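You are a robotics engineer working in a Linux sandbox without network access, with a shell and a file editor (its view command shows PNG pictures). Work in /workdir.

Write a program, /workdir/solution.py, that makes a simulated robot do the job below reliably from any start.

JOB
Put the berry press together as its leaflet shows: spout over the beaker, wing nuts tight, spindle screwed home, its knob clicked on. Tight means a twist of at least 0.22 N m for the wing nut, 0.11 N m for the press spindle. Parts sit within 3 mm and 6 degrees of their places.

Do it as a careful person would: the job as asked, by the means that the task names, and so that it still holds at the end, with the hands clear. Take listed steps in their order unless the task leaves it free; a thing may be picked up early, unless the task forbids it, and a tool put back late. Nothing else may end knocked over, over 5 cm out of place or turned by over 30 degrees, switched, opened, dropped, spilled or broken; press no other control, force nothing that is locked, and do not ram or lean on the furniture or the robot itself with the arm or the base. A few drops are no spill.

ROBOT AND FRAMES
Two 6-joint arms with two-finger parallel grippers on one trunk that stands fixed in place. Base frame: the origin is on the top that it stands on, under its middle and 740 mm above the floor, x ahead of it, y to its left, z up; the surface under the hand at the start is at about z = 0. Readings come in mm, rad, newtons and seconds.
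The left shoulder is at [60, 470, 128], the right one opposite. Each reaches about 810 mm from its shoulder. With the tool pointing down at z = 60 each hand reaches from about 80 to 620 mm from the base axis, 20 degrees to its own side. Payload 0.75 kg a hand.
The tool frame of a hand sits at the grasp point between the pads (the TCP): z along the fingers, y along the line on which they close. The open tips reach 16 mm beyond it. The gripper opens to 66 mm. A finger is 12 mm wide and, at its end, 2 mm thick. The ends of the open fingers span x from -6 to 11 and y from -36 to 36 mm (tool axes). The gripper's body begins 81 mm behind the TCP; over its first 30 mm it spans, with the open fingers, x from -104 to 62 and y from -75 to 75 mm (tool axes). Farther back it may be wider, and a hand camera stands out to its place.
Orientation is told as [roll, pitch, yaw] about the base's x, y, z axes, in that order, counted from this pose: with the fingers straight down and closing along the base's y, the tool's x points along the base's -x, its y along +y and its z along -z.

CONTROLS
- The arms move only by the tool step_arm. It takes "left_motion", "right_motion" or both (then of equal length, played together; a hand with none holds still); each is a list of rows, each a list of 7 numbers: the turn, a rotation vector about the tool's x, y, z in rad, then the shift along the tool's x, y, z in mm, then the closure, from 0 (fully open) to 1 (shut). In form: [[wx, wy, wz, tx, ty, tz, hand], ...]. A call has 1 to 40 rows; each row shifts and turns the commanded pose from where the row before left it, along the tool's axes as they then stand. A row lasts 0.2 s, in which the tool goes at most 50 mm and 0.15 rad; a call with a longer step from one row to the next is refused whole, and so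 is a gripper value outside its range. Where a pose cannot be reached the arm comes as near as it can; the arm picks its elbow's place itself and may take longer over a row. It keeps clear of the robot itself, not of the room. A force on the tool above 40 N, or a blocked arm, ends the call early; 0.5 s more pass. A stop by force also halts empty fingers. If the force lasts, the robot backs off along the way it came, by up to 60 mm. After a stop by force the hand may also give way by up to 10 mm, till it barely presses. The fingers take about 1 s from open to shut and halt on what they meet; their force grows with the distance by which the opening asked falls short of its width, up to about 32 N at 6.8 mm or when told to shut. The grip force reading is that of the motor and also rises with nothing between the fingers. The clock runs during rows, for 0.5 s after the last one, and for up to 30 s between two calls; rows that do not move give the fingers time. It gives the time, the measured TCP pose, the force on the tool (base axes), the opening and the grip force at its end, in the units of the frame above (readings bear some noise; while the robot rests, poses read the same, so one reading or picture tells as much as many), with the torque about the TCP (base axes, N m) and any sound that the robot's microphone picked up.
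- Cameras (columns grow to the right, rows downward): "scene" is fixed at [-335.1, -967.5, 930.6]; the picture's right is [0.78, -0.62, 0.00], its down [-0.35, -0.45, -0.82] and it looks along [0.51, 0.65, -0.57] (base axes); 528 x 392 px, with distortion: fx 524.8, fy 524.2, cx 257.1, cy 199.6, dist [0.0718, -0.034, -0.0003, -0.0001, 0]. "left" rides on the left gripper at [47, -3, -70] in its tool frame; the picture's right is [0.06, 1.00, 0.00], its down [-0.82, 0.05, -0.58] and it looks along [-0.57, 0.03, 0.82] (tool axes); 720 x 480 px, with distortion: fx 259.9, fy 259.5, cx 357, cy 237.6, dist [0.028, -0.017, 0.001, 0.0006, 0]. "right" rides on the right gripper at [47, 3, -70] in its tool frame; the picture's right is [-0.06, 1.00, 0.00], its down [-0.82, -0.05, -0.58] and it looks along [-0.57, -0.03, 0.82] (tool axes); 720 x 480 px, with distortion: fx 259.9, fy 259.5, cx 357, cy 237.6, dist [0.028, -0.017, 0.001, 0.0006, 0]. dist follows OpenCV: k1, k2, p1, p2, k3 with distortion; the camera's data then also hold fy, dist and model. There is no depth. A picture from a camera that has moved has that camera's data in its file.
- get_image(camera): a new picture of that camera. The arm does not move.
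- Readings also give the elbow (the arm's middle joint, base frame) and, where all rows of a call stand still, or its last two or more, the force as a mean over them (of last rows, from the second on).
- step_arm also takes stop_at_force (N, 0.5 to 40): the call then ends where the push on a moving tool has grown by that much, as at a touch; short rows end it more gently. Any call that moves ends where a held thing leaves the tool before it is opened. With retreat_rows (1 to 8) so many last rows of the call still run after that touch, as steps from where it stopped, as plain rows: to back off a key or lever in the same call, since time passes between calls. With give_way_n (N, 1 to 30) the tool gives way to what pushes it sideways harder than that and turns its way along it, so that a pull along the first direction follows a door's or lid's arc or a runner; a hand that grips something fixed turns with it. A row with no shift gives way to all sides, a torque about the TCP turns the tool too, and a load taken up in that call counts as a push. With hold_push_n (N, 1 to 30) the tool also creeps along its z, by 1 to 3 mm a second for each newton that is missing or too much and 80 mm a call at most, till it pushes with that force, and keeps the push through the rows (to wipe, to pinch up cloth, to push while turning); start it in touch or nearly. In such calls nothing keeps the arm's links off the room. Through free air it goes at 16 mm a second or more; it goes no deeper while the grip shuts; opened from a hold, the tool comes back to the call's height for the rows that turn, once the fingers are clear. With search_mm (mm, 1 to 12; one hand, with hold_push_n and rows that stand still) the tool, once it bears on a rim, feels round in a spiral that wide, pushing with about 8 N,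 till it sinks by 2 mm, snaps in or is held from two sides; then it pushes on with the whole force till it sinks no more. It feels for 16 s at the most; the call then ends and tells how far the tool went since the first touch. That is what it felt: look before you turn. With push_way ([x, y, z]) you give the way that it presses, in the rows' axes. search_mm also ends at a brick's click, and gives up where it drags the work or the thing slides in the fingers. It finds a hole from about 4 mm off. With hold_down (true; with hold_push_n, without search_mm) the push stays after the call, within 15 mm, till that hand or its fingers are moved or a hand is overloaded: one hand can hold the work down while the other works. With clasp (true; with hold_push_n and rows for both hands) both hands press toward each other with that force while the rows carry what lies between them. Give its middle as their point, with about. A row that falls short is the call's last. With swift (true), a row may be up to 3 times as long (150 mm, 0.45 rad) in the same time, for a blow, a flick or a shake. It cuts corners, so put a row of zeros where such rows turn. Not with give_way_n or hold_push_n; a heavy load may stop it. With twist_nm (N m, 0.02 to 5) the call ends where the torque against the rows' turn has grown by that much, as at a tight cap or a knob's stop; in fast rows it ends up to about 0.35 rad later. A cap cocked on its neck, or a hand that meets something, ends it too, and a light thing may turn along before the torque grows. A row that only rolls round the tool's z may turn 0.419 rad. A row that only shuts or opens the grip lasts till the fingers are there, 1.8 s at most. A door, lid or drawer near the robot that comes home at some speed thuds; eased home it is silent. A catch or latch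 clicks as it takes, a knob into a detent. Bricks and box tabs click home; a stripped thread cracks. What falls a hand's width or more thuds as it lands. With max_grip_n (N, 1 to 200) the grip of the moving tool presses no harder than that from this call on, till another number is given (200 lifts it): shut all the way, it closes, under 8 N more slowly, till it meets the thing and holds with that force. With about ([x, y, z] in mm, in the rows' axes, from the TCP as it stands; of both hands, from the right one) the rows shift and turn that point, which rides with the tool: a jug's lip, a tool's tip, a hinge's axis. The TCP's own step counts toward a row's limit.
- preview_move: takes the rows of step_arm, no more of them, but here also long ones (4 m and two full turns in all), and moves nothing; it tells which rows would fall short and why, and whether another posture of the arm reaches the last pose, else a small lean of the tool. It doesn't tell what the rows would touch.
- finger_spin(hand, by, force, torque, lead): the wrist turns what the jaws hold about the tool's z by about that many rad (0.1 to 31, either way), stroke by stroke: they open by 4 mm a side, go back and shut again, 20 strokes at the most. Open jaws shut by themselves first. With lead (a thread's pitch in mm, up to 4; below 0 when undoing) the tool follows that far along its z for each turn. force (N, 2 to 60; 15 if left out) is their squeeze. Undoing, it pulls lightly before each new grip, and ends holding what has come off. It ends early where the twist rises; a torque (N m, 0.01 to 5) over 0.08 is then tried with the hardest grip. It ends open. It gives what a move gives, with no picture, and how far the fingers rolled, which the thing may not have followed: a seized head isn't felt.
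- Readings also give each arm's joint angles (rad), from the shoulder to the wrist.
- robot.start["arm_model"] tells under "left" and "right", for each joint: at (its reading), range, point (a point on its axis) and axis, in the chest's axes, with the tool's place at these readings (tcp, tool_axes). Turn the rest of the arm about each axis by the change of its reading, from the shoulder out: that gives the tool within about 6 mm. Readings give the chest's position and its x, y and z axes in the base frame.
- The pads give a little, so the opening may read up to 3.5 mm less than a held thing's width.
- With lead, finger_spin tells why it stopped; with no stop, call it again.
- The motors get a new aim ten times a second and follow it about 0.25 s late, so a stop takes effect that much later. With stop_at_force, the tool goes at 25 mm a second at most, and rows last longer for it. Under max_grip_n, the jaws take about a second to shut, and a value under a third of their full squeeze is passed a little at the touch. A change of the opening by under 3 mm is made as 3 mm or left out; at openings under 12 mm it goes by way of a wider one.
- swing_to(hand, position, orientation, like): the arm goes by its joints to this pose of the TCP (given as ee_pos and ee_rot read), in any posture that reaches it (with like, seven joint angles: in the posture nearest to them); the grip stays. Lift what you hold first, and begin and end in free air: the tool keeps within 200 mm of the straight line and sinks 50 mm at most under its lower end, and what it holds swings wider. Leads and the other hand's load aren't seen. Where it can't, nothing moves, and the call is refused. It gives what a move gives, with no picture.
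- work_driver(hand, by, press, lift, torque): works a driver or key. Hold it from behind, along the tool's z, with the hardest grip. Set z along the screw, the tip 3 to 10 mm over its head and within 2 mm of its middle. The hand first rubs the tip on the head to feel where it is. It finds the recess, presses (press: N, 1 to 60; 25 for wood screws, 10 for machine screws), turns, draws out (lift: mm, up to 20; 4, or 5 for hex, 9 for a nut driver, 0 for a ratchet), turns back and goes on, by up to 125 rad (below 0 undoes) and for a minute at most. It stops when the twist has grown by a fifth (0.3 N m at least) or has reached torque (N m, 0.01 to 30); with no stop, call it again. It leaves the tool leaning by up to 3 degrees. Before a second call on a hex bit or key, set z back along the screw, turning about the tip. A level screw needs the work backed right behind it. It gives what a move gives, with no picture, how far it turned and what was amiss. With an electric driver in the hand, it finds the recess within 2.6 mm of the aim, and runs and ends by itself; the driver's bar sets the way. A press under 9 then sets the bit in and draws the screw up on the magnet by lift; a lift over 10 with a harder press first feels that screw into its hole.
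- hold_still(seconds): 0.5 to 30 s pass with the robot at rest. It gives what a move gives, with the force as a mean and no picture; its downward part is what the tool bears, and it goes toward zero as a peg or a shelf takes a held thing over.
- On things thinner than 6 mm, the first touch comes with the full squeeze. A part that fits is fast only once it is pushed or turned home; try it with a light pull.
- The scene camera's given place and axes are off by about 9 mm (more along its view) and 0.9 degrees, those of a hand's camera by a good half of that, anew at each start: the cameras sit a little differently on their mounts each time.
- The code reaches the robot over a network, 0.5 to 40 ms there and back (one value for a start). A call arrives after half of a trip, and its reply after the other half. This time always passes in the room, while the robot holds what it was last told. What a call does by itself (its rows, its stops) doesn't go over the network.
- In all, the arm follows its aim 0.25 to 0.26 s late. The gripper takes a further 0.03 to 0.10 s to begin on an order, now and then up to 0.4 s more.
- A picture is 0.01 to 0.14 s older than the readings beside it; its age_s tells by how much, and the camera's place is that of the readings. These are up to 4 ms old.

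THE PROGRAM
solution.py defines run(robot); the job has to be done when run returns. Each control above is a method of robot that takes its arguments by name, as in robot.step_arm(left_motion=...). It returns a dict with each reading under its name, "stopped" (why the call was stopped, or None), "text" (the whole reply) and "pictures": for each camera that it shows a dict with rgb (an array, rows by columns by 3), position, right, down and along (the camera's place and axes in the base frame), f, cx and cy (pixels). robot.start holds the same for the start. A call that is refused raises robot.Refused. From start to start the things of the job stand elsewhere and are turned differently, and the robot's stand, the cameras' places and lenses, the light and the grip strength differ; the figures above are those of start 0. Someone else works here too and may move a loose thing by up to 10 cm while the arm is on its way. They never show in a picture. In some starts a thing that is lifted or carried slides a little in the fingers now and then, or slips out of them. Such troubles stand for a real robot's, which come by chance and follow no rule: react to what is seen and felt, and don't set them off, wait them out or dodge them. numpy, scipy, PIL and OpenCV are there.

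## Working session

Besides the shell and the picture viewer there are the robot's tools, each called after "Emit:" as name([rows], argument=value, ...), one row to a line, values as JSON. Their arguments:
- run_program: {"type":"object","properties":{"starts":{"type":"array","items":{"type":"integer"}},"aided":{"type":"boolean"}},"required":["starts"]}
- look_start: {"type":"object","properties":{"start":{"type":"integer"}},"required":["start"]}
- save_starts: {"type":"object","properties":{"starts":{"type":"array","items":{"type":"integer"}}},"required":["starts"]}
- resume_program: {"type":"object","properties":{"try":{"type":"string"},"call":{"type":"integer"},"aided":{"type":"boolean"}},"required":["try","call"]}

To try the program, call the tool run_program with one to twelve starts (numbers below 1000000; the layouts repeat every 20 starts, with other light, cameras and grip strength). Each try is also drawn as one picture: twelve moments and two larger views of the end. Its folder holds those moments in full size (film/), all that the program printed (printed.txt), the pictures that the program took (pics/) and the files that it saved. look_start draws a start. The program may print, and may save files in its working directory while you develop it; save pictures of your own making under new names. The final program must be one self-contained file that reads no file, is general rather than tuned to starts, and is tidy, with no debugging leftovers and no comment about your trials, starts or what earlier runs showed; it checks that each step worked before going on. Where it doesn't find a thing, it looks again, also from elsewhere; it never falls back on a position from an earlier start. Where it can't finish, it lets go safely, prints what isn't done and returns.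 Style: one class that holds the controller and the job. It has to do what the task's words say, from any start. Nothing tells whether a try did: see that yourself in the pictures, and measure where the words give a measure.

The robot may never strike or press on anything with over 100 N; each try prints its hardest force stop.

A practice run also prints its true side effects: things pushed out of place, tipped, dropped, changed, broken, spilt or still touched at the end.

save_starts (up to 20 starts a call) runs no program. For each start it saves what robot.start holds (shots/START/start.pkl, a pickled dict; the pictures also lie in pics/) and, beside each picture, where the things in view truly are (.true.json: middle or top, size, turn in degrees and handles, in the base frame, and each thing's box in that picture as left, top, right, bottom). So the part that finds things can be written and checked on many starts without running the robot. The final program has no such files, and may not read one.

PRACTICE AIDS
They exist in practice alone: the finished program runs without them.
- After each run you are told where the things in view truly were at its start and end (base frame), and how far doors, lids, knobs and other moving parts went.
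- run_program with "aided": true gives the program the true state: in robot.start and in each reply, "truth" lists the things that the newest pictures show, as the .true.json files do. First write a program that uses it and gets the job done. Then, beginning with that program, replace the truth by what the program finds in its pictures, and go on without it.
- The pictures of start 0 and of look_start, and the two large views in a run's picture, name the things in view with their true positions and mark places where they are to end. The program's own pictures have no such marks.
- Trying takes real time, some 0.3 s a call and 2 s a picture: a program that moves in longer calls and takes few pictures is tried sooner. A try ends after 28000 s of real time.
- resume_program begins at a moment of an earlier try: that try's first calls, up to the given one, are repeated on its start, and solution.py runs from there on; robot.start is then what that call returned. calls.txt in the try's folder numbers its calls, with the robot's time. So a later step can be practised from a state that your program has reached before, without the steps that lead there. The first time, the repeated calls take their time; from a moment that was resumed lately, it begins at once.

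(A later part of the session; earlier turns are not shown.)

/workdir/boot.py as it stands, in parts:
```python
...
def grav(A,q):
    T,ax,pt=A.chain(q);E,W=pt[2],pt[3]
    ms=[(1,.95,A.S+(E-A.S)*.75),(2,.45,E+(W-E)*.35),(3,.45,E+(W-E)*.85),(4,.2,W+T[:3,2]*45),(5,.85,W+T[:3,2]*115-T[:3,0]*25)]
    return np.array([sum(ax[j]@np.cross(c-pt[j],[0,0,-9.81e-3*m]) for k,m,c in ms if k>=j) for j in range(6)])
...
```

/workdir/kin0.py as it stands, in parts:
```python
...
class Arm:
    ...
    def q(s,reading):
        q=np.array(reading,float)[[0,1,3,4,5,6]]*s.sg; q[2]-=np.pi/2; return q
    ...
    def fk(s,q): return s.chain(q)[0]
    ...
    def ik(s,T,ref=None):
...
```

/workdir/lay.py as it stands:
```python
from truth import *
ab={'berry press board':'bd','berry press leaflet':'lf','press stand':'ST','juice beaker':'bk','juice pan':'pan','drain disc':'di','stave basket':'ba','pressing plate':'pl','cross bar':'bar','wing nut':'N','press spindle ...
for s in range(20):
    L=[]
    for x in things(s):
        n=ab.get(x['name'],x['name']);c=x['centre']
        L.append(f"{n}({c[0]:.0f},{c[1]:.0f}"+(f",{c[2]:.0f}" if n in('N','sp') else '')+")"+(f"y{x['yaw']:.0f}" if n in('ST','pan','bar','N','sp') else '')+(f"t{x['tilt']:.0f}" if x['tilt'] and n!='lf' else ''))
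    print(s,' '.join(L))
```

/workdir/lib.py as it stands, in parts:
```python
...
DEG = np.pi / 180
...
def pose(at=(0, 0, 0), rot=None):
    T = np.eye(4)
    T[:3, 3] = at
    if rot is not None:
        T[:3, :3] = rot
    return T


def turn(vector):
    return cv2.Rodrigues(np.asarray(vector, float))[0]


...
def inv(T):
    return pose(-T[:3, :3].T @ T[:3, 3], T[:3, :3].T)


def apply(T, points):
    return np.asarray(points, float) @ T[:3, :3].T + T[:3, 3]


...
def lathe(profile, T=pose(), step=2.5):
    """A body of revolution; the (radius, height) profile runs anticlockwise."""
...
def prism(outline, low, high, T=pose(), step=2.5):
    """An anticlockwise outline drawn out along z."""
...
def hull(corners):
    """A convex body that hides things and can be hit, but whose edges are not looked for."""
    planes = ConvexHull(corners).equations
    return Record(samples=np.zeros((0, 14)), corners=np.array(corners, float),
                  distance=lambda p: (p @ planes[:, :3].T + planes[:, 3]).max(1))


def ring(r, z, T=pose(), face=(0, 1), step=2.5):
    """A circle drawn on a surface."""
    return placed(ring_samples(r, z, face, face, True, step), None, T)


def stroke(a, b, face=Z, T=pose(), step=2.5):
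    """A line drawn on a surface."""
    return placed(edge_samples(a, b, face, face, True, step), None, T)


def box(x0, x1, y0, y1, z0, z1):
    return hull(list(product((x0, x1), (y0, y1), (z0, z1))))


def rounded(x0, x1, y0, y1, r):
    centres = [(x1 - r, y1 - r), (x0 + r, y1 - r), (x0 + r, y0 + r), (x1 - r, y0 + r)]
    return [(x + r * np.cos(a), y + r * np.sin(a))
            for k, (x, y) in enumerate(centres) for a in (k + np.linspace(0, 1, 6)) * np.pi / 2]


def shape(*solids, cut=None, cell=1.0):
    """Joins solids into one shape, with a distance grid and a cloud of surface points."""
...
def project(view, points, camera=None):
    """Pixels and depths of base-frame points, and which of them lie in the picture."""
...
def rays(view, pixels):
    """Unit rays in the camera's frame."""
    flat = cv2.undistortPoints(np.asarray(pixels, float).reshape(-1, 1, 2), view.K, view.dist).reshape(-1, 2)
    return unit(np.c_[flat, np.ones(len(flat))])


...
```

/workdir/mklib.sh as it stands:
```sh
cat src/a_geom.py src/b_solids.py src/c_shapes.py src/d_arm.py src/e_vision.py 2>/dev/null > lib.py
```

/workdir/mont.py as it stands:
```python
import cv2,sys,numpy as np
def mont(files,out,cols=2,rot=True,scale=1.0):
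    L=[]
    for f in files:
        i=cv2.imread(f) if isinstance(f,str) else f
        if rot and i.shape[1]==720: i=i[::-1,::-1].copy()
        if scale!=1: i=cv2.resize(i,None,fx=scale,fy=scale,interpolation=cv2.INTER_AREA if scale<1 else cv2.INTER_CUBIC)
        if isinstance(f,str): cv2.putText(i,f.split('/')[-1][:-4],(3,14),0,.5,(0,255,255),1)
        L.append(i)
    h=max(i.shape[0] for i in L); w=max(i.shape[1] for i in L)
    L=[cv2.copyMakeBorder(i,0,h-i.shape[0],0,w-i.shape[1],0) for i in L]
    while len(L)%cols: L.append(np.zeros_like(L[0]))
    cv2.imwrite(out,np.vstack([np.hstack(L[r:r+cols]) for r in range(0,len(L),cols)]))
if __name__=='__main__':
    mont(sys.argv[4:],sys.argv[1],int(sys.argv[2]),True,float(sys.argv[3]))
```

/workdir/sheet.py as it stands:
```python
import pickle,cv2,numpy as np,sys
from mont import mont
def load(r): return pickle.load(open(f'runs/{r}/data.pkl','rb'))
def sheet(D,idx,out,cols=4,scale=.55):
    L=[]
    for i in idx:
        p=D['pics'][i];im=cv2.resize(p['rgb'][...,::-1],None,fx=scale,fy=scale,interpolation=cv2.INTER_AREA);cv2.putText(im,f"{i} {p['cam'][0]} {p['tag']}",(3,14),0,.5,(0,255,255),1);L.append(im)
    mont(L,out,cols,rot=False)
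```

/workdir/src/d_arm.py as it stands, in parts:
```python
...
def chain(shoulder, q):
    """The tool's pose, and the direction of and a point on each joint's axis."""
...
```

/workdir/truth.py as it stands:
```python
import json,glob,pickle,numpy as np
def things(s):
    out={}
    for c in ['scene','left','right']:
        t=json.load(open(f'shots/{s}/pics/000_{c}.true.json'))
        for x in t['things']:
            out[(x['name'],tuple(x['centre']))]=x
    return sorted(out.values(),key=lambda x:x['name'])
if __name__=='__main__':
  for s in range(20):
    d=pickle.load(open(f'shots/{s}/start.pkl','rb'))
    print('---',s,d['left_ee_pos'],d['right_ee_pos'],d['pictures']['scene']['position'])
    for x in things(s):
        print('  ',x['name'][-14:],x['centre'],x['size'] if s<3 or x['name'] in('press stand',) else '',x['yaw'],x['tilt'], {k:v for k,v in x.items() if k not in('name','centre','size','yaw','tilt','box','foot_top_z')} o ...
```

```bash
cd /workdir; cat fric2.py; head -c 1500 runs/005_start0/log.txt; sed -n '/^def run/,$p' runs/005_start0/solution.py; ls runs/006_start0/pics | tail -12
```

```text
from boot import *
D=pickle.load(open('runs/004_start0/data.pkl','rb'))
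for h in('left','right'):
    A=Arm(h);Lg=[l for l in D['log'] if l['h']==h];T0=pose(D['start'],h)
    Q=np.array([A.ik(l['cmd']) for l in Lg]);S=np.sign(np.diff(Q,axis=0));big=abs(np.diff(Q,axis=0))>.04;M=np.array([A.q(l['r'][h+'_joint angles']) for l in Lg])[1:]
    def res(x):
        G=T0@TT(rv(x[:3]),x[3:6])@np.linalg.inv(T0);o=[]
        for l,q in zip(Lg[1:],Q[1:]):
            J=A.jac(q);T=G@l['cmd'];o.append(q+np.linalg.solve(J,np.r_[T[:3,3]-l['cmd'][:3,3],lg(T[:3,:3]@l['cmd'][:3,:3].T)]))
        return (np.degrees(M-np.array(o))+S*x[6:12]-x[12]*np.eye(6)[1]-x[13]*np.eye(6)[2]).ravel()*big.ravel()
    s=least_squares(res,np.zeros(14),loss='soft_l1',f_scale=.1)
    print(h,'rot',s.x[:3]*1000,'start rot',D['start'][h+'_ee_rot'],'t',s.x[3:6],'dead',s.x[6:12],s.x[12:],'res',np.median(abs(s.fun.reshape(-1,6)),0),s.fun.reshape(-1,6).std(0))
    r=s.fun.reshape(-1,6);print(r[:12].T);print(r[-12:].T)
{'stopped': None, 'text': 'every row is in reach', 'every row is in reach': '', 'pictures': {}}
time_s: 1.2
left_ee_pos: [396.2, 470.2, 267.9]
left_ee_rot:  ['stopped', 'text', 'time_s', 'left_ee_pos', 'left_ee_rot', 'left_ft_force', 'left_wrist_torque', 'left_width', 'left_gripper_force', 'left_joint angles', 'left_elbow', 'right_ee_pos', 'right_ee_rot', 'right_ft_force', 'right_wrist_torque', 'right_width', 'right_gripper_force', 'right_joint angles', 'right_elbow', 'chest position', 'chest axes', 'pictures']
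after swing [-0.06  1.11 -0.08 -0.17  0.36 -0.18]
2 [ 0.12 -0.26  0.39 -0.22 -0.2   0.06] [ 0.12 -0.26  0.39 -0.22 -0.2   0.06] [0.71, 0.27, 1.8] [0.02, -0.17, 0.03]
0.5 [-0.27 -0.24  0.52 -0.21 -0.42 -0.38] [-0.27 -0.19  0.52 -0.09 -0.42 -0.38] [0.39, -0.05, 1.17] [0.05, -0.17, 0.0]
0.25 [-0.23 -0.09  0.44 -0.23 -0.38 -0.41] [-0.23 -0.09  0.44 -0.17 -0.27 -0.41] [-0.24, -0.27, 0.65] [0.06, -0.14, 0.01]
0.25 [-0.37  0.06  0.19 -0.31 -0.23 -0.48] [-0.25  0.06  0.3  -0.31 -0.23 -0.48] [0.77, 0.22, 1.56] [0.06, -0.13, 0.03]
-0.25 [-0.    0.31  0.55 -0.06  0.02 -0.29] [-0.12  0.31  0.55 -0.06  0.02 -0.29] [-2.29, -1.09, -0.69] [0.08, -0.15, 0.0]
-0.25 [-0.04  0.56  0.8   0.19  0.16 -0.27] [-0.04  0.56  0.69  0.08  0.04 -0.27] [-0.25, 0.19, -1.23] [-0.02, 0.05, -0.02]
-0.25 [ 0.21  0.81  0.94  0.04  0.01 -0.13] [ 0.09  0.81  0.94  0.04 -0.11 -0.13] [0.74, 0.94, -1.13] [-0.07, 0.17, 0.0]
-0.25 [ 0.06  1.06  1.02  0.12  0.14 -0.06] [ 0.06  0.94  0.9   0.12  0.14 -0.06] [-0.17def run(robot):
    b=B(robot);h='right';A=b.arm[h];f=open('log.txt','w');np.set_printoptions(precision=2,suppress=True,linewidth=170)
    def P(*a): print(*a,file=f,flush=True)
    T=TT(R0,[300,-330,200])
    r=robot.preview_move(right_motion=[[0,0,0,0,0,0,0]]);P(r)
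    r=robot.swing_to(hand=h,position=[300,-330,200],orientation=[0,0,0]);P(r['text'][:60],[k for k in r]);b.last=r;b.cmd[h]=T
    def e(): return np.degrees(A.q(b.last[h+'_joint angles'])-A.ik(b.cmd[h]))
    P('after swing',e())
    q0=A.ik(T);cur=q0.copy()
    for d in (2,.5,.25,.25,-.25,-.25,-.25,-.25,-.25,-.25,-.5,-2,.5,.5,.5,5,-5):
        n=max(1,int(abs(d)*2));Ts=[A.fk(cur+np.radians(d)*i/n) for i in range(1,n+1)];cur=cur+np.radians(d)
        b.send(h,Ts,hold=0);e1=e();b.send(h,[],hold=3);P(d,e1,e(),b.last[h+'_mean force'],b.last[h+'_wrist_torque'])
    b.last=robot.hold_still(seconds=10);P('held',e())
    for p in ([200,-400,60],[480,-300,200],[300,-150,270]):
        b.go(h,TT(R0,p));cur=A.ik(b.cmd[h])
        for d in(-2,2):
            n=4;Ts=[A.fk(cur+np.radians(d)*i/n) for i in range(1,n+1)];cur=cur+np.radians(d);b.send(h,Ts,hold=1);P(p,d,e())
    b.go(h,TT(R0,[150,-330,270]));b.go(h,TT(R0,[150,-330,40]))
    r=b.line(h,TT(R0,[150,-330,-5]),step=3,stop_at_force=6,hold=0);P(r['stopped'],r[h+'_ee_pos'],r[h+'_ft_force'],r['time_s'])
    for k in range(3):
        r=robot.step_arm(right_motion=[[0,0,0,0,0,-10*k,0]]*2);P(r[h+'_ee_pos'],r[h+'_ft_force'],r['time_s'])
205_left.json
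205_left.png
206_right.json
206_right.png
209_left.json
209_left.png
210_right.json
210_right.png
213_left.json
213_left.png
214_right.json
214_right.png
```

```bash
cd /workdir; tail -n +5 runs/005_start0/log.txt | cut -c1-260; echo; tail -n +5 runs/005_start10/log.txt | cut -c1-200 | head -30; tail -5 runs/005_start0/calls.txt | cut -c1-300
```

```text
after swing [-0.06  1.11 -0.08 -0.17  0.36 -0.18]
2 [ 0.12 -0.26  0.39 -0.22 -0.2   0.06] [ 0.12 -0.26  0.39 -0.22 -0.2   0.06] [0.71, 0.27, 1.8] [0.02, -0.17, 0.03]
0.5 [-0.27 -0.24  0.52 -0.21 -0.42 -0.38] [-0.27 -0.19  0.52 -0.09 -0.42 -0.38] [0.39, -0.05, 1.17] [0.05, -0.17, 0.0]
0.25 [-0.23 -0.09  0.44 -0.23 -0.38 -0.41] [-0.23 -0.09  0.44 -0.17 -0.27 -0.41] [-0.24, -0.27, 0.65] [0.06, -0.14, 0.01]
0.25 [-0.37  0.06  0.19 -0.31 -0.23 -0.48] [-0.25  0.06  0.3  -0.31 -0.23 -0.48] [0.77, 0.22, 1.56] [0.06, -0.13, 0.03]
-0.25 [-0.    0.31  0.55 -0.06  0.02 -0.29] [-0.12  0.31  0.55 -0.06  0.02 -0.29] [-2.29, -1.09, -0.69] [0.08, -0.15, 0.0]
-0.25 [-0.04  0.56  0.8   0.19  0.16 -0.27] [-0.04  0.56  0.69  0.08  0.04 -0.27] [-0.25, 0.19, -1.23] [-0.02, 0.05, -0.02]
-0.25 [ 0.21  0.81  0.94  0.04  0.01 -0.13] [ 0.09  0.81  0.94  0.04 -0.11 -0.13] [0.74, 0.94, -1.13] [-0.07, 0.17, 0.0]
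-0.25 [ 0.06  1.06  1.02  0.12  0.14 -0.06] [ 0.06  0.94  0.9   0.12  0.14 -0.06] [-0.17, 0.13, -2.31] [0.01, 0.16, -0.03]
-0.25 [-0.09  0.96  0.92  0.26  0.22 -0.32] [-0.09  0.96  0.87  0.26  0.22 -0.32] [0.48, 0.53, -2.54] [-0.03, 0.11, 0.0]
-0.25 [ 0.16  0.81  0.77 -0.01  0.3  -0.07] [ 0.16  0.76  0.77 -0.01  0.18 -0.07] [0.77, 0.73, -1.42] [-0.06, 0.14, -0.01]
-0.5 [ 0.14  1.14  0.7  -0.03  0.4   0.03] [ 0.14  0.91  0.7  -0.03  0.17 -0.03] [1.7, 1.0, -1.06] [-0.07, 0.16, 0.01]
-2 [ 0.02  0.85  1.1   0.08  0.28 -0.04] [ 0.02  0.85  1.1   0.08  0.16 -0.15] [0.35, 0.71, -2.43] [-0.06, 0.18, -0.01]
0.5 [-0.25  0.35  0.6  -0.19 -0.22 -0.36] [-0.08  0.35  0.48 -0.19  0.06 -0.13] [-1.1, -1.01, -1.92] [0.03, -0.18, 0.02]
0.5 [-0.35  0.14  0.1  -0.11 -0.04 -0.58] [-0.35  0.25  0.1   0.   -0.04 -0.58] [0.26, -0.11, 1.14] [0.01, -0.14, 0.03]
0.5 [-0.28 -0.08  0.23 -0.1  -0.25 -0.45] [-0.28 -0.08  0.28 -0.1  -0.25 -0.45] [0.63, 0.16, 1.62] [0.0, -0.11, 0.06]
5 [ 0.23  0.14 -0.02 -0.11 -0.32  0.17] [ 0.23  0.25  0.1  -0.11 -0.32  0.17] [0.22, -0.05, 1.3] [0.07, -0.16, 0.04]
-5 [0.13 1.13 0.91 0.19 0.38 0.24] [0.13 1.13 0.68 0.19 0.38 0.24] [0.25, 0.5, -2.96] [0.06, 0.09, 0.02]
held [0.13 0.95 0.4  0.07 0.38 0.24]
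[200, -400, 60] -2 [-0.04  0.67  0.77  0.22  0.06 -0.44]
[200, -400, 60] 2 [ 0.25 -0.01  0.03 -0.11 -0.33 -0.04]
[480, -300, 200] -2 [ 0.07  1.96  0.9   0.22  0.41 -0.15]
[480, -300, 200] 2 [ 0.08  0.19  0.1  -0.17 -0.27 -0.03]
[300, -150, 270] -2 [0.38 1.97 0.16 0.22 0.91 0.15]
[300, -150, 270] 2 [-0.02  0.37 -0.18 -0.11 -0.11 -0.02]
None [154.6, -328.0, 49.6] [1.3, 0.0, 3.6] 71.9
[154.5, -328.1, 49.5] [0.6, -0.3, 2.5] 72.9
[150.9, -333.4, 64.5] [-0.7, 1.2, -3.6] 73.8
[152.2, -330.3, 104.3] [0.7, 0.4, -2.6] 74.8

after swing [-0.06  0.14 -0.08 -0.11  0.36 -0.06]
2 [ 0.06 -0.15  0.22 -0.11 -0.32 -0.06] [ 0.06 -0.15  0.22 -0.11 -0.2  -0.06] [0.32, -0.04, 1.26] [0.02, -0.17, 0.0]
0.5 [-0.04  0.16 -0.11 -0.09 -0.02 -0.16] [-0.04  0.16  0.   -0.09 -0.02 -0.16] [-0.16, -0.43, 1.11] [0.03, -0.17, 0.03]
0.25 [-0.23 -0.04  0.15 -0.17 -0.09 -0.41] [-0.23 -0.04  0.15 -0.17 -0.09 -0.41] [0.59, 0.21, 1.47] [-0.01, -0.09, 0.01]
0.25 [-0.08 -0.17  0.3  -0.08 -0.23 -0.25] [-0.08 -0.17  0.3  -0.08 -0.23 -0.25] [0.27, -0.49, 1.55] [0.03, -0.1, 0.02]
-0.25 [ 0.17  0.19  0.55 -0.06  0.02 -0.  ] [ 0.17  0.19  0.55 -0.06  0.02 -0.  ] [-0.92, -0.81, -0.02] [0.02, 0.06, -0.03]
-0.25 [ 0.02  0.44  0.8   0.08  0.27 -0.16] [ 0.02  0.44  0.8   0.08  0.27 -0.16] [-0.37, 0.26, -1.1] [-0.06, 0.15, 0.02]
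-0.25 [ 0.21  0.69  0.94  0.16  0.01 -0.02] [ 0.21  0.58  0.83  0.04  0.01 -0.02] [-0.8, 0.05, -1.68] [-0.05, 0.2, -0.02]
-0.25 [0.34 0.83 0.67 0.12 0.26 0.12] [0.34 0.83 0.62 0.12 0.26 0.12] [-0.66, 0.21, -1.51] [-0.04, 0.11, -0.01]
-0.25 [0.48 1.08 0.64 0.03 0.51 0.31] [0.48 1.08 0.52 0.03 0.51 0.31] [0.2, 0.67, -2.13] [-0.02, 0.18, -0.02]
-0.25 [0.33 1.04 0.77 0.1  0.3  0.16] [0.33 1.04 0.77 0.1  0.3  0.16] [0.94, 1.1, -1.5] [-0.03, 0.13, 0.01]
-0.5 [0.37 0.91 0.99 0.2  0.28 0.14] [0.26 0.91 0.87 0.09 0.28 0.14] [0.47, 0.7, -2.73] [-0.01, 0.06, -0.03]
-2 [0.02 1.14 0.81 0.2  0.45 0.02] [0.02 1.14 0.69 0.08 0.39 0.02] [0.5, 0.91, -1.97] [0.03, 0.2, 0.01]
0.5 [-0.08  0.52  0.19 -0.19 -0.11 -0.08] [-0.08  0.52  0.31 -0.19  0.06 -0.08] [1.4, 0.59, -0.29] [0.04, -0.13, 0.0]
0.5 [-0.23  0.02  0.21 -0.11  0.08 -0.35] [-0.23  0.02  0.21  0.    0.08 -0.23] [0.9, 0.11, 1.56] [-0.02, -0.12, 0.02]
0.5 [-0.33  0.04 -0.    0.02  0.15 -0.45] [-0.33  0.15 -0.    0.02  0.27 -0.45] [-0.75, -0.46, 0.27] [-0.01, -0.15, -0.01]
5 [ 0.05 -0.09 -0.02 -0.29 -0.21 -0.06] [ 0.05  0.25  0.1  -0.11 -0.15 -0.06] [-0.11, -0.2, 1.1] [0.05, -0.18, -0.01]
-5 [0.13 0.95 0.91 0.19 0.27 0.13] [0.13 0.95 0.8  0.19 0.15 0.13] [0.97, 0.67, -1.34] [-0.02, 0.14, -0.05]
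held [0.07 0.72 0.57 0.19 0.09 0.07]
[200, -400, 60] -2 [-0.04  0.44  1.17 -0.01 -0.11  0.01]
[200, -400, 60] 2 [ 0.25  0.27 -0.15 -0.29 -0.22  0.25]
[480, -300, 200] -2 [-0.04  1.85  0.78  0.22  0.36 -0.04]
[480, -300, 200] 2 [-0.15  0.37 -0.19  0.    0.13 -0.15]
[300, -150, 270] -2 [0.26 1.74 0.73 0.28 0.23 0.09]
[300, -150, 270] 2 [-0.02  0.03  0.22  0.   -0.17 -0.13]
None [151.8, -327.1, 49.5] [0.6, 0.3, 2.4] 69.6
[151.7, -327.2, 49.3] [1.1, 0.7, 2.3] 70.5
[149.7, -330.6, 62.7] [1.2, 2.0, -4.4] 71.4
[149.7, -330.5, 102.7] [1.3, 1.0, -3.8] 72.3
48 70.4 s step_arm
49 71.9 s step_arm
50 72.9 s step_arm
51 73.8 s step_arm
52 74.8 s step_arm
```

```bash
cd /workdir; cat boot.py ed0.py meas.py | head -90; python3 -c "
import pickle,numpy as np
np.set_printoptions(precision=2,suppress=True,linewidth=170)
Cs,x,d=pickle.load(open('cams46.pkl','rb'))
for y in(x[:18],x[18:]): print(np.degrees(y[:6]),np.degrees(y[6:9]),y[9:12],np.degrees(y[12:]))"
```

```text
from kin0 import *
from sheet import load
from scipy.optimize import least_squares
import cv2
np.set_printoptions(precision=2,suppress=True,linewidth=170)
def proj(p,Pc):
    x=Pc[:,:2]/Pc[:,2:];r2=(x**2).sum(1,keepdims=True);k=p['dist']
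    y=x*(1+k[0]*r2+k[1]*r2**2)
    y=y+np.c_[2*k[2]*x[:,0]*x[:,1]+k[3]*(r2[:,0]+2*x[:,0]**2),k[2]*(r2[:,0]+2*x[:,1]**2)+2*k[3]*x[:,0]*x[:,1]]
    return y*[p['f'],p['fy']]+[p['cx'],p['cy']]
def camT(p):
    U,_,V=np.linalg.svd(np.array([p['right'],p['down'],p['along']]).T); return TT(U@V,p['position'])
MASS=[(1,0.9,0),(2,.4,0),(3,.45,0)]
def grav(A,q):
    T,ax,pt=A.chain(q);E,W=pt[2],pt[3]
    ms=[(1,.95,A.S+(E-A.S)*.75),(2,.45,E+(W-E)*.35),(3,.45,E+(W-E)*.85),(4,.2,W+T[:3,2]*45),(5,.85,W+T[:3,2]*115-T[:3,0]*25)]
    return np.array([sum(ax[j]@np.cross(c-pt[j],[0,0,-9.81e-3*m]) for k,m,c in ms if k>=j) for j in range(6)])
def prep(p):
    h=p['cam'];A=Arm(h);p['A']=A;p['q']=A.q(p['r'][h+'_joint angles']);p['C']=camT(p);p['X']=np.linalg.inv(A.fk(p['q']))@p['C'];p['g']=grav(A,p['q'])
def model(p,x):
    return p['A'].fk(p['q']+x[:6]+x[12:18]*p['g'])@p['X']@TT(rv(x[6:9]),x[9:12])
if __name__=='__main__':
  D=load('004_start0');out={}
  for p in D['pics']: prep(p)
  for h in('right','left'):
    P=[p for p in D['pics'] if p['cam']==h]
    for p in P:
        t=[t for t in p['truth'] if 'box' in t and t['name'] in('juice beaker','drain disc','wing nut','spindle knob','spindle block','stave basket') and t['box'][0]>0 and t['box'][1]>0 and t['box'][2]<718 and t['box'][3]<190]
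        p['W']=np.array([a['centre'] for a in t]).reshape(-1,3);p['u']=np.array([[(a['box'][0]+a['box'][2])/2,(a['box'][1]+a['box'][3])/2] for a in t]).reshape(-1,2)
    sig=np.r_[[.05]*6,[.01]*3,[6]*3,[.01]*3,[.03]*3]
    def res(x):
        r=[x/sig*3]
        for p in P:
            C=model(p,x);r.append((proj(p,(p['W']-C[:3,3])@C[:3,:3])-p['u']).ravel())
        return np.concatenate(r)
    print(np.median(abs(res(np.zeros(18)))))
    s=least_squares(res,np.zeros(18),loss='soft_l1',f_scale=3,x_scale=sig);x=s.x
    print(h,len(s.fun),np.median(abs(s.fun)),np.degrees(x[:6]),np.degrees(x[6:9]),x[9:12],np.degrees(x[12:]));out[h]=x
  pickle.dump(out,open('boot.pkl','wb'))
from boot import *
def feat(rgb):
    f=rgb.astype(np.float32);L=f.mean(2)
    return cv2.GaussianBlur(np.dstack([L,1.3*(f[...,0]-f[...,1]),1.0*((f[...,0]+f[...,1])/2-f[...,2])]),(0,0),.6)
def fingers(D,h):
    P=[p for p in D['pics'] if p['cam']==h]
    m=np.percentile(np.array([p['rgb'][::2,::2].max(2) for p in P[::2]]),70,axis=0)
    sat=np.mean([p['rgb'][::2,::2].std(2) for p in P],axis=0)
    M=(sat<5.0).astype(np.uint8);M=cv2.morphologyEx(M,cv2.MORPH_OPEN,np.ones((3,3)));return cv2.dilate(cv2.resize(M,(720,480)),np.ones((7,7)))>0
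def uvn(p,C,P,Tn):
    Pc=(P-C[:3,3])@C[:3,:3];ok=(Pc[:,2]>20)&(np.abs(Pc[:,:2]).max(1)<1.6*Pc[:,2]);Pc[~ok]=[0,0,1]
    u=proj(p,Pc);t=proj(p,Pc+.1*Tn@C[:3,:3])-u;t/=np.linalg.norm(t,axis=1,keepdims=True)+1e-12
    ok&=(u[:,0]>3)&(u[:,0]<716)&(u[:,1]>3)&(u[:,1]<476)
    ui=np.clip(u,0,[719,479]).astype(int);ok&=~p['mask'][ui[:,1],ui[:,0]]
    return u,np.c_[-t[:,1],t[:,0]],ok
def profile(F,u,n,rng):
    s=np.arange(-rng-1,rng+1.01,.5);t=np.c_[n[:,1],-n[:,0]];a=0
    for k in(-1.5,0,1.5):
        m=(u[:,None]+s[None,:,None]*n[:,None]+k*t[:,None]).astype(np.float32);a=a+cv2.remap(F,m,None,cv2.INTER_CUBIC,borderMode=cv2.BORDER_REPLICATE)/3
    return s[1:-1],np.linalg.norm(a[:,2:]-a[:,:-2],axis=2)
def peak(s,g,sig,lo=3,sat=12):
    pk=(g[:,1:-1]>=g[:,:-2])&(g[:,1:-1]>g[:,2:])&(g[:,1:-1]>lo)
    sc=np.where(pk,g[:,1:-1]/(g[:,1:-1]+sat)*np.exp(-.5*(s[1:-1]/sig)**2),0);i=sc.argmax(1)+1;k=np.arange(len(g))
    a,b,c=g[k,i-1],g[k,i],g[k,i+1];return s[i]+.25*(a-c)/np.minimum(a-2*b+c,-1e-6),sc.max(1)
def line(a,b,sp=5):
    a=np.array(a,float);b=np.array(b,float);n=max(1,int(np.linalg.norm(b-a)/sp));t=(np.arange(n)+.5)/n
    return a+t[:,None]*(b-a),np.tile((b-a)/np.linalg.norm(b-a),(n,1))
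def circ(c,r,n=60):
    a=np.arange(n)*2*np.pi/n;return np.array(c)+r*np.c_[np.cos(a),np.sin(a),0*a],np.c_[-np.sin(a),np.cos(a),0*a]
def rect(cx,cy,a,b,z,r=0):
    return cat([line([cx-a+r,cy-b,z],[cx+a-r,cy-b,z]),line([cx+a,cy-b+r,z],[cx+a,cy+b-r,z]),line([cx+a-r,cy+b,z],[cx-a+r,cy+b,z]),line([cx-a,cy+b-r,z],[cx-a,cy-b+r,z])])
def cat(L): return np.vstack([l[0] for l in L]),np.vstack([l[1] for l in L])
def draw(p,C,PT,sc=1,col=(0,255,0)):
    im=cv2.resize(p['rgb'][...,::-1],None,fx=sc,fy=sc,interpolation=cv2.INTER_CUBIC);u,n,ok=uvn(p,C,*PT)
    for x in u[ok]: cv2.circle(im,(int(((x[0]+.5)*sc-.5)*16),int(((x[1]+.5)*sc-.5)*16)),12,col,-1,cv2.LINE_AA,4)
    return im
def setup(r):
    D=load(r);M={h:fingers(D,h) for h in set(p['cam'] for p in D['pics']) if h!='scene'}
    for p in D['pics']:
        if p['cam']!='scene': prep(p);p['mask']=M[p['cam']];p['F']=feat(p['rgb'])
    return D
from sfm import *
from mont import mont
def plane(p,C,o,ex,ey,xr,yr,res,grid=10):
    X,Y=np.meshgrid(np.arange(xr[0],xr[1],res),np.arange(yr[1],yr[0],-res));W=np.array(o)+X.reshape(-1,1)*np.array(ex)+Y.reshape(-1,1)*np.array(ey)
    u=proj(p,(W-C[:3,3])@C[:3,:3]).reshape(*X.shape,2).astype(np.float32)
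    return cv2.remap(p['rgb'][...,::-1],u,None,cv2.INTER_CUBIC)
def gridit(im,xr,yr,res,g=10):
    o=im.copy()
    for x in np.arange(np.ceil(xr[0]/g)*g,xr[1],g):
        c=int(round((x-xr[0])/res));cv2.line(o,(c,0),(c,im.shape[0]),(255,255,0),1)
[-1.03 -0.38 -0.    2.57  0.71  1.3 ] [-0.05  0.21  0.07] [-1.41 -3.9   1.19] [ 0.    0.01 -0.05  0.06  0.05  0.22]
[-0.15 -0.21 -0.34  0.39 -0.37 -1.65] [-0.49 -0.18 -0.01] [-3.43  3.8  -7.17] [ 0.    0.    0.07 -0.17 -0.09 -0.18]
```

View /workdir/v/med_left.png

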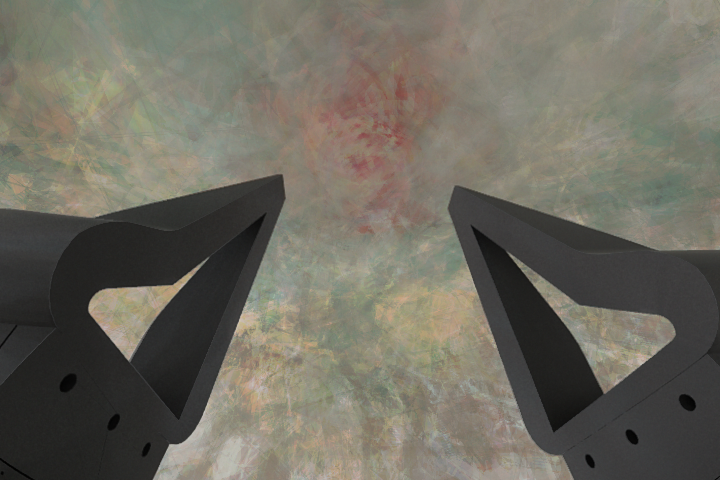

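```bash
cd /workdir; cat > t10.py <<'E'
from lib import *
import pickle,json
np.set_printoptions(precision=1,suppress=True,linewidth=170)
Cs,x,d=pickle.load(open('cams46.pkl','rb'))
j=json.load(open('start0/pics/000_left.json'));print(j)
K=np.array([[259.9,0,357],[0,259.5,237.6],[0,0,1]]);v=Record(K=K,dist=np.array([0.028,-0.017,0.001,0.0006,0]))
R=np.array([[.0607,.9982,0],[-.8167,.0496,-.5749],[-.5738,.035,.8182]]).T
M=pose([47.23,-2.84,-69.95],R)@pose(x[27:30],turn(x[24:27]))
for a,b in [((283,175),(456,185)),((285,198),(448,208)),((266,213),(472,226)),((179,419),(553,432)),((173,284),(578,305)),((205,410),(523,418)),((97,217),(656,250)),((88,306),(676,334)),((175,444),(556,455)),((170,231),(580,253)),((50,300),(716,325))]:
    r=rays(v,[a,b])@M[:3,:3].T;o=M[:3,3]
    p=[o+q*(s*33-o[1])/q[1] for q,s in zip(r,(-1,1))]
    m=np.array([1,-1,1]);t=np.linalg.lstsq(np.c_[r[0]*m,-r[1]],o-o*m,rcond=None)[0]
    print(a,p[0],p[1],'stereo',o+t[1]*r[1])
E
python3 t10.py
```

```text
{'position': [349.8, 467.4, 339.3], 'right': [-0.057, 0.9983, 0.0035], 'down': [0.8246, 0.0451, 0.5639], 'along': [0.5628, 0.035, -0.8259], 'f': 259.9, 'cx': 357.0, 'cy': 237.6, 'fy': 259.5, 'dist': [0.028, -0.017, 0.001, 0.0006, 0], 'model': 'radial', 'age_s': 0.049}
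(283, 175) [  7.2 -33.   18.6] [ 9.3 33.  13.4] stereo [13.2 29.1  4.3]
(285, 198) [ -2.2 -33.   17.7] [-1.1 33.  14.3] stereo [ 2.1 30.4  8.3]
(266, 213) [  4.4 -33.   -5.9] [ 4.6 33.  -7.6] stereo [  6.3  31.4 -10.4]
(179, 419) [ -3.6 -33.  -60.1] [ -7.   33.  -59.3] stereo [-15.4  38.9 -56.5]
(173, 284) [ 17.  -33.  -49.3] [ 15.1  33.  -48.3] stereo [ 11.3  37.5 -44.9]
(205, 410) [-11.7 -33.  -55.6] [-14.2  33.  -54.4] stereo [-20.5  37.  -52.1]
(97, 217) [ 32.1 -33.  -54.2] [ 29.5  33.  -51.5] stereo [ 22.9  47.1 -42. ]
(88, 306) [ 24.8 -33.  -60. ] [ 23.   33.  -59.4] stereo [ 19.5  38.6 -56.8]
(175, 444) [ -6.1 -33.  -62.8] [ -9.3  33.  -62.2] stereo [-17.2  38.4 -60. ]
(170, 231) [ 24.4 -33.  -45.6] [ 22.2  33.  -43.1] stereo [ 16.7  41.4 -35.6]
(50, 300) [ 28.1 -33.  -62.2] [ 27.   33.  -61.1] stereo [ 23.8  38.8 -58.6]
```

```bash
cd /workdir; cat > t11.py <<'E'
from lib import *
import pickle
from sheet import load
from kin0 import Arm
from mont import mont
np.set_printoptions(precision=1,suppress=True,linewidth=170)
Cs,x,d=pickle.load(open('cams46.pkl','rb'))
D=load('006_start0');P=[p for p in D['pics'] if p['tag']=='hand']
K=np.array([[259.9,0,357],[0,259.5,237.6],[0,0,1]])
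R=np.array([[.0607,.9982,0],[-.8167,.0496,-.5749],[-.5738,.035,.8182]]).T
M=pose([47.23,-2.84,-69.95],R)@pose(x[27:30],turn(x[24:27]))
L=[]
for p in P[:4]:
    Al,Ar=Arm('left'),Arm('right')
    C=Al.fk(Al.q(p['r']['left_joint angles'])+x[18:24])@M;T=Ar.fk(Ar.q(p['r']['right_joint angles'])+x[:6])
    v=Record(K=K,dist=np.array(p['dist']),camera=C,rgb=p['rgb']);e=apply(inv(T),C[:3,3]);print(e,p['r']['right_width'])
    w=p['r']['right_width']/2
    if abs(e[1])>abs(e[0]): ex=X;o=np.sign(e[1])*w*Y
    else: ex=Y;o=0*X
    U,V=np.meshgrid(np.arange(-120,90,.4),np.arange(-170,30,.4));W=o+U.reshape(-1,1)*ex+V.reshape(-1,1)*Z
    u=project(v,apply(T,W))[0].reshape(*U.shape,2).astype(np.float32);im=cv2.remap(p['rgb'][...,::-1],u,None,cv2.INTER_CUBIC)
    im=(255*(im/255.)**.6).astype(np.uint8)
    for a in range(-120,90,10):
        for b in range(-170,30,10): cv2.circle(im,(int((a+120)/.4),int((b+170)/.4)),2 if a==0 or b==0 else 1,(0,255,255) if a%50==0 or b%50==0 else (255,255,0),-1)
    L.append(im)
mont(L,'v/a.png',2,rot=False)
E
python3 t11.py
```

```text
[ 99.2 307.9 -33.3] 65.9
[-305.4  103.8  -34.9] 65.9
[-306.2  101.3  -35.2] 0.0
[-144.9  287.7  -37.1] 0.0
```

View /workdir/v/a.png

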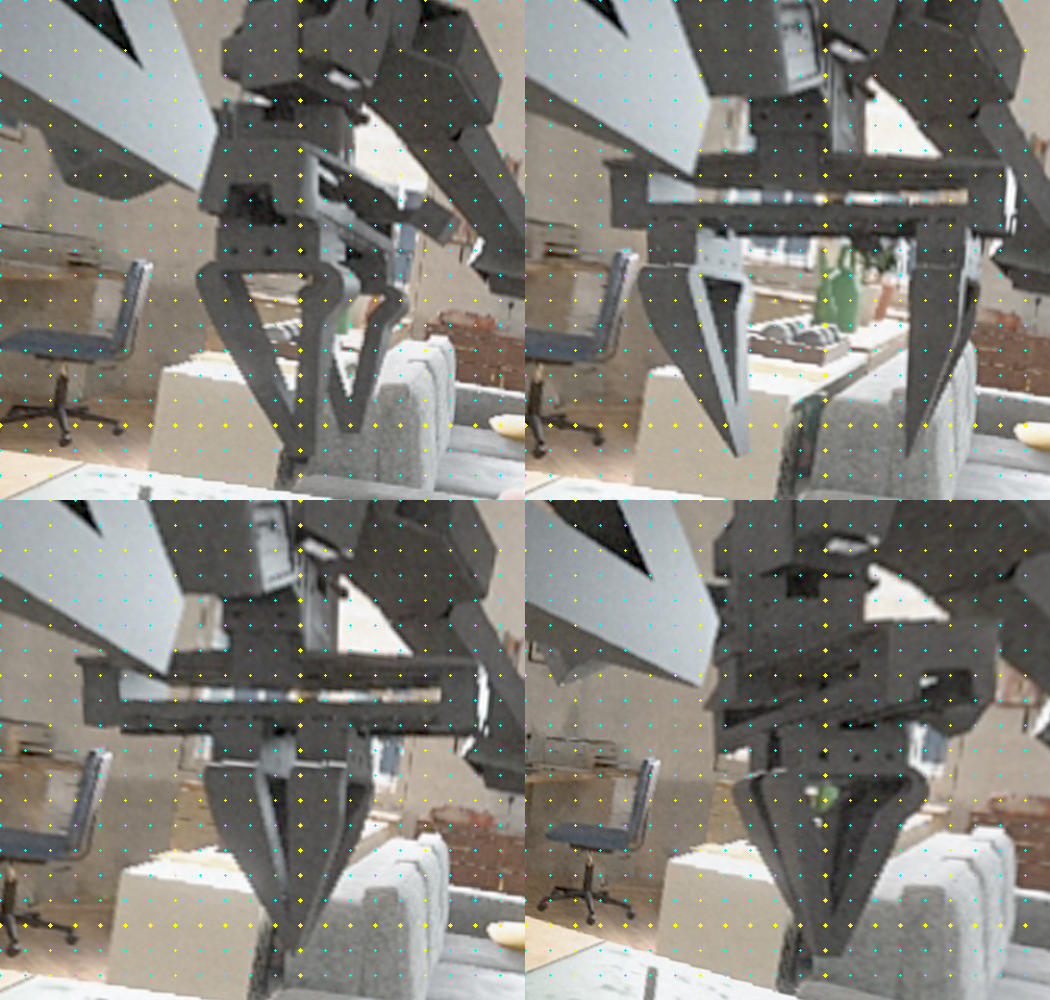

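```bash
cd /workdir; cat > fric3.py <<'E'
from boot import *
D=pickle.load(open('runs/006_start0/data.pkl','rb'))
R=[]
for h in('left','right'):
    A=Arm(h);Lg=[l for l in D['log'] if l['h']==h]
    Q=np.array([A.ik(l['cmd']) for l in Lg]);M=np.array([A.q(l['r'][h+'_joint angles']) for l in Lg])
    for k in range(1,len(Q)):
        T,ax,pt=A.chain(Q[k]);arm=[ax[j]@np.cross(T[:3,3]-110*T[:3,2]-pt[j],[0,0,-1]) for j in range(6)]
        R.append(np.r_[np.degrees(M[k]-Q[k]),Q[k]-Q[k-1],grav(A,Q[k]),arm,h=='left'])
R=np.array(R);print(len(R))
for j in range(6):
    ok=abs(R[:,6+j])>.05;s=np.sign(R[ok,6+j]);e=R[ok,j]
    for g in (R[ok,12+j],R[ok,18+j]/100):
        F=np.c_[np.ones(len(g)),g,s,s*abs(g)];r=least_squares(lambda x:np.r_[F@x-e,x*.01],np.zeros(4),loss='soft_l1',f_scale=.15)
        print(j,r.x,'g range',g.min().round(2),g.max().round(2),'res',np.median(abs(r.fun)).round(2),r.fun.std().round(2))
for s in range(20):
    d=pickle.load(open(f'shots/{s}/start.pkl','rb'))
    print([np.round(Arm(h).fk(Arm(h).q(d[h+'_joint angles']))[:3,3]-d[h+'_ee_pos'],1).tolist() for h in('left','right')],end=' ')
E
python3 fric3.py
```

```text
97
0 [-0.17  0.   -0.18  0.  ] g range 0.0 0.0 res 0.19 3.44
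0 [-0.17  0.   -0.18  0.  ] g range 0.0 0.0 res 0.19 3.44
1 [ 0.24  0.1  -0.25 -0.07] g range 0.36 11.51 res 0.17 2.72
1 [-0.07  0.26 -0.03 -0.18] g range 1.2 5.41 res 0.15 2.73
2 [ 0.18  0.02 -0.71  0.06] g range 2.48 5.3 res 0.25 2.73
2 [ 0.21  0.01 -0.72  0.09] g range 1.46 3.5 res 0.25 2.73
3 [ 0.11  0.47 -0.12 -0.15] g range -0.82 0.83 res 0.15 2.8
3 [ 0.11  0.55 -0.14 -0.15] g range -0.62 0.66 res 0.14 2.82
4 [ 0.08  0.27 -0.23  0.21] g range -0.96 0.83 res 0.16 2.28
4 [ 0.12  0.46 -0.19  0.23] g range -0.76 0.74 res 0.16 2.27
5 [-0.15 -0.46 -0.19 -1.33] g range -0.15 0.15 res 0.28 2.97
5 [-0.16  0.   -0.23  0.  ] g range -0.0 0.0 res 0.27 2.98
[[-0.1, -0.3, -0.8], [-0.1, 0.2, 0.1]] [[-0.2, 0.1, -0.3], [0.1, -0.1, 0.1]] [[-0.0, 0.2, -0.7], [-0.1, 0.3, 0.2]] [[-0.2, -0.1, -0.2], [-0.2, 0.0, -0.1]] [[0.1, -0.1, 0.3], [-0.5, -0.1, -0.4]] [[-0.2, 0.2, -0.3], [-0.3, -0.0, -0.7]] [[0.4, -0.2, -0.3], [-0.2, 0.1, -0.5]] [[0.3, 0.1, -0.0], [-0.4, 0.0, -0.1]] [[-0.2, -0.4, -0.3], [-0.0, -0.3, -0.2]] [[-0.7, -0.3, -0.1], [-0.2, 0.2, -0.3]] [[0.1, -0.2, -0.5], [0.1, -0.3, -0.1]] [[-0.1, -0.2, -0.2], [-0.1, -0.2, -0.2]] [[-0.3, -0.1, -0.1], [-0.0, -0.0, 0.2]] [[0.4, 0.3, -0.5], [0.1, -0.3, 0.4]] [[0.0, -0.6, -0.3], [-0.1, 0.1, -0.4]] [[0.1, -0.2, -0.6], [-0.0, 0.1, -0.1]] [[0.2, -0.1, -0.3], [-0.3, -0.0, 0.3]] [[-0.4, -0.2, -0.4], [-0.1, 0.1, -0.5]] [[0.2, 0.1, -0.6], [-0.0, -0.4, 0.3]] [[0.0, -0.1, 0.2], [0.1, 0.2, -0.4]] 
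```

```bash
cd /workdir
cat > src/c_shapes.py <<'E'


# ---------------------------------------------------------------- the things and the hand
# A part's frame has its origin under its axis, z up. The stand's origin lies under the axis of
# the press, its posts stand along x and the beaker's ring lies toward -y.

STANDING = turn(np.pi / 2 * X)
POST, RING, SHOULDER, STUD_TOP = 85.0, -96.0, 165.0, 199.0


def stand_shape():
    post = [(0, 11), (7.5, 11), (7.5, SHOULDER), (3.9, SHOULDER), (3.9, STUD_TOP - 2), (1.9, STUD_TOP), (0, STUD_TOP)]
    lug = [(59.7, 62.2), (66.8, 62.2), (66.8, 74), (63.1, 74), (59.7, 68.6)]
    return shape(prism(rounded(-104.2, 104.2, -130, 69.6, 20), 0, 11, step=4),
                 lathe([(23.3, 11), (28, 11), (28, 18), (23.3, 18)], pose(RING * Y)),
                 lathe([(0, 11), (32.7, 11), (21.8, 19), (21.8, 57.2), (67, 57.2), (67, 62.2), (0, 62.2)], step=4),
                 *[lathe(post, pose(x * X), 4) for x in (-POST, POST)],
                 *[prism(lug, -4.7, 4.7, pose(rot=turn((90 + a) * DEG * Z) @ STANDING))
                   for a in (0, 60, -60, 120, -120, 159, -159)], cell=2)


def board_shape():
    corners = np.array([(1, 1), (-1, 1), (-1, -1), (1, -1)])
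    inlay = np.c_[corners * (344.6, 144.6), np.full(4, 9)]
    return shape(prism(corners * (350, 150), 0, 9, step=8),
                 *[stroke(a, b, step=8) for a, b in zip(inlay, np.roll(inlay, 1, 0))], cell=4)


def pan_shape():
    spout = [(-12.2, 0), (12.2, 0), (12.2, 21), (9.9, 21), (9.9, 4), (-9.9, 4), (-9.9, 21), (-12.2, 21)]
    return shape(lathe([(0, 0), (58, 0), (58, 21), (55, 21), (55, 4), (0, 4)]),
                 lathe([(0, 4), (3.9, 4), (3.9, 18.5), (1.9, 20.5), (0, 20.5)]),
                 prism(spout, 54, 88, pose(rot=STANDING)), cut=box(-9.8, 9.8, -70, -40, 4.1, 30))


def nut_shape():
    wing = [(7, 2.3), (12.9, 4.1), (19.7, 13.1), (17.7, 22), (12, 20.7), (7.1, 12.2)]
    return shape(lathe([(4.3, 0), (8, 0), (8, 11), (4.3, 11)], step=1.5),
                 *[prism(wing, -1.5, 1.5, pose(rot=turn(a * Z) @ STANDING), 1.5) for a in (0, np.pi)], cell=0.5)


def make_shapes():
    return dict(
        board=board_shape(), stand=stand_shape(), pan=pan_shape(), nut=nut_shape(),
        block=shape(prism([(27.4, 27.4), (-27.4, 27.4), (-27.4, -27.4), (27.4, -27.4)], 0, 30), ring(6.6, 30),
                    cut=lathe([(0, 4), (6.6, 4), (6.6, 40), (0, 40)])),
        beaker=shape(lathe([(0, 0), (22, 0), (25, 41.4), (22, 41.4), (19.1, 4), (0, 4)])),
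        disc=shape(lathe([(4.4, 0), (37.5, 0), (37.5, 7.3), (11, 7.3), (11, 24), (4.4, 24)]),
                   *[ring(r, 7.3) for r in (16, 19, 23, 26, 30, 33)]),
        basket=shape(lathe([(40, 0), (45.4, 0), (45.4, 70), (40, 70)]),
                     *[ring(45.5, z, face=(1, 0)) for z in (7.4, 18, 51.8, 62.2)]),
        plate=shape(lathe([(0, 0), (37.3, 0), (37.3, 10.5), (11.8, 10.5), (11.8, 60), (9, 60), (9, 62), (0, 62)])),
        bar=shape(prism(rounded(-103, 103, -14.8, 14.8, 10.4), 0, 18),
                  lathe([(0, 18), (12.7, 18), (12.7, 22), (0, 22)]), ring(6.5, 22),
                  *[ring(5, 18, pose(x * X)) for x in (-POST, POST)]),
        spindle=shape(lathe([(0, 0), (3.7, 0), (4.7, 1), (4.7, 19), (5.6, 21.3), (5.6, 58.3), (14.5, 58.3),
                             (14.5, 75.3), (4.9, 75.3), (4.9, 88.5), (3.4, 90), (0, 90)], step=2), cell=0.7),
        knob=shape(lathe([(0, 0), (25, 0), (27.8, 5.3), (27.8, 15.5), (25.7, 20.9), (0, 23)])),
        finger=shape(hull([(x, y, z) for z, xs, thick in ((16, (-5, 6), 2.5), (-35, (-19, 11), 21),
                                                          (-58, (-29, 12), 30), (-76, (-29, 12), 30))
                           for x in xs for y in (0, thick)]), box(0, 24, 4, 28, -66, -46), cell=2),
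        palm=shape(box(-42, 18, -80, 80, -108, -74), box(-104, 62, -24, 24, -125, -78),
                   box(-40, 40, -40, 40, -200, -100), cell=5),
        robot=shape(box(-50, 50, -50, 50, 0, 700),
                    *[box(-140, 135, y - 102, y + 102, 0, 100) for y in (-470, 470)], cell=12))


def grip(at, across, width, yaws=(0,), cost=0.0):
    """Ways to hold a part: the pads meet it around a point, closing along a direction."""
    return [Record(at=turn(a * Z) @ at, across=turn(a * Z) @ across, width=width, cost=cost) for a in yaws]


ROUND = np.arange(24) * 15 * DEG
HALF = (0, np.pi)
KINDS = dict(
    beaker=Record(yaws=ROUND, force=10, grips=grip(34 * Z, X, 50)),
    pan=Record(yaws=(0,), force=30, grips=grip(14 * Z, X, 7.8, ROUND[:12])),
    disc=Record(yaws=ROUND, force=25, grips=grip(17 * Z, X, 22)),
    basket=Record(yaws=ROUND, force=30, grips=grip((42.7, 0, 57), X, 5.4)),
    plate=Record(yaws=ROUND, force=25, grips=grip(49 * Z, X, 23.6)),
    bar=Record(yaws=HALF, force=30, grips=grip(11 * Z, Y, 29.6)),
    nut=Record(yaws=ROUND, force=20, grips=grip(13.5 * Z, X, 39.4)),
    spindle=Record(yaws=ROUND, force=30, grips=grip(66.8 * Z, X, 28.5)),
    knob=Record(yaws=ROUND, force=30, grips=grip(11 * Z, X, 55.6)))
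E
sh mklib.sh; python3 - <<'E'
import time;t=time.time()
from lib import *
S=make_shapes();print(time.time()-t)
for k,s in S.items(): print(k,len(s.samples),len(s.skin),s.grid.shape,s.low.round(),s.high.round())
E
```

```text
4.379450082778931
board 752 6688 (188, 88, 16) [-350. -150.    0.] [350. 150.   9.]
stand 4805 2153 (118, 113, 113) [-104. -130.    0.] [104.  70. 199.]
pan 1387 571 (129, 159, 35) [-58. -88.   0.] [58. 58. 21.]
nut 419 352 (92, 45, 57) [-20.  -8.   0.] [20.  8. 22.]
block 240 772 (68, 68, 43) [-27. -27.   0.] [27. 27. 30.]
beaker 1037 878 (63, 63, 55) [-25. -25.   0.] [25. 25. 41.]
disc 955 580 (88, 88, 37) [-38. -38.   0.] [38. 38. 24.]
basket 2228 776 (104, 104, 83) [-45. -46.   0.] [45. 46. 70.]
plate 986 528 (88, 88, 75) [-37. -37.   0.] [37. 37. 62.]
bar 720 264 (219, 43, 35) [-103.  -15.    0.] [103.  15.  22.]
spindle 1372 250 (55, 55, 142) [-14. -14.   0.] [14. 14. 90.]
knob 747 640 (69, 69, 34) [-28. -28.   0.] [28. 28. 21.]
finger 0 380 (40, 28, 59) [-29.   0. -76.] [24. 30. 16.]
palm 0 1281 (47, 45, 39) [-104.  -80. -200.] [ 62.  80. -74.]
robot 0 5101 (36, 109, 72) [-140. -572.    0.] [135. 572. 700.]
```

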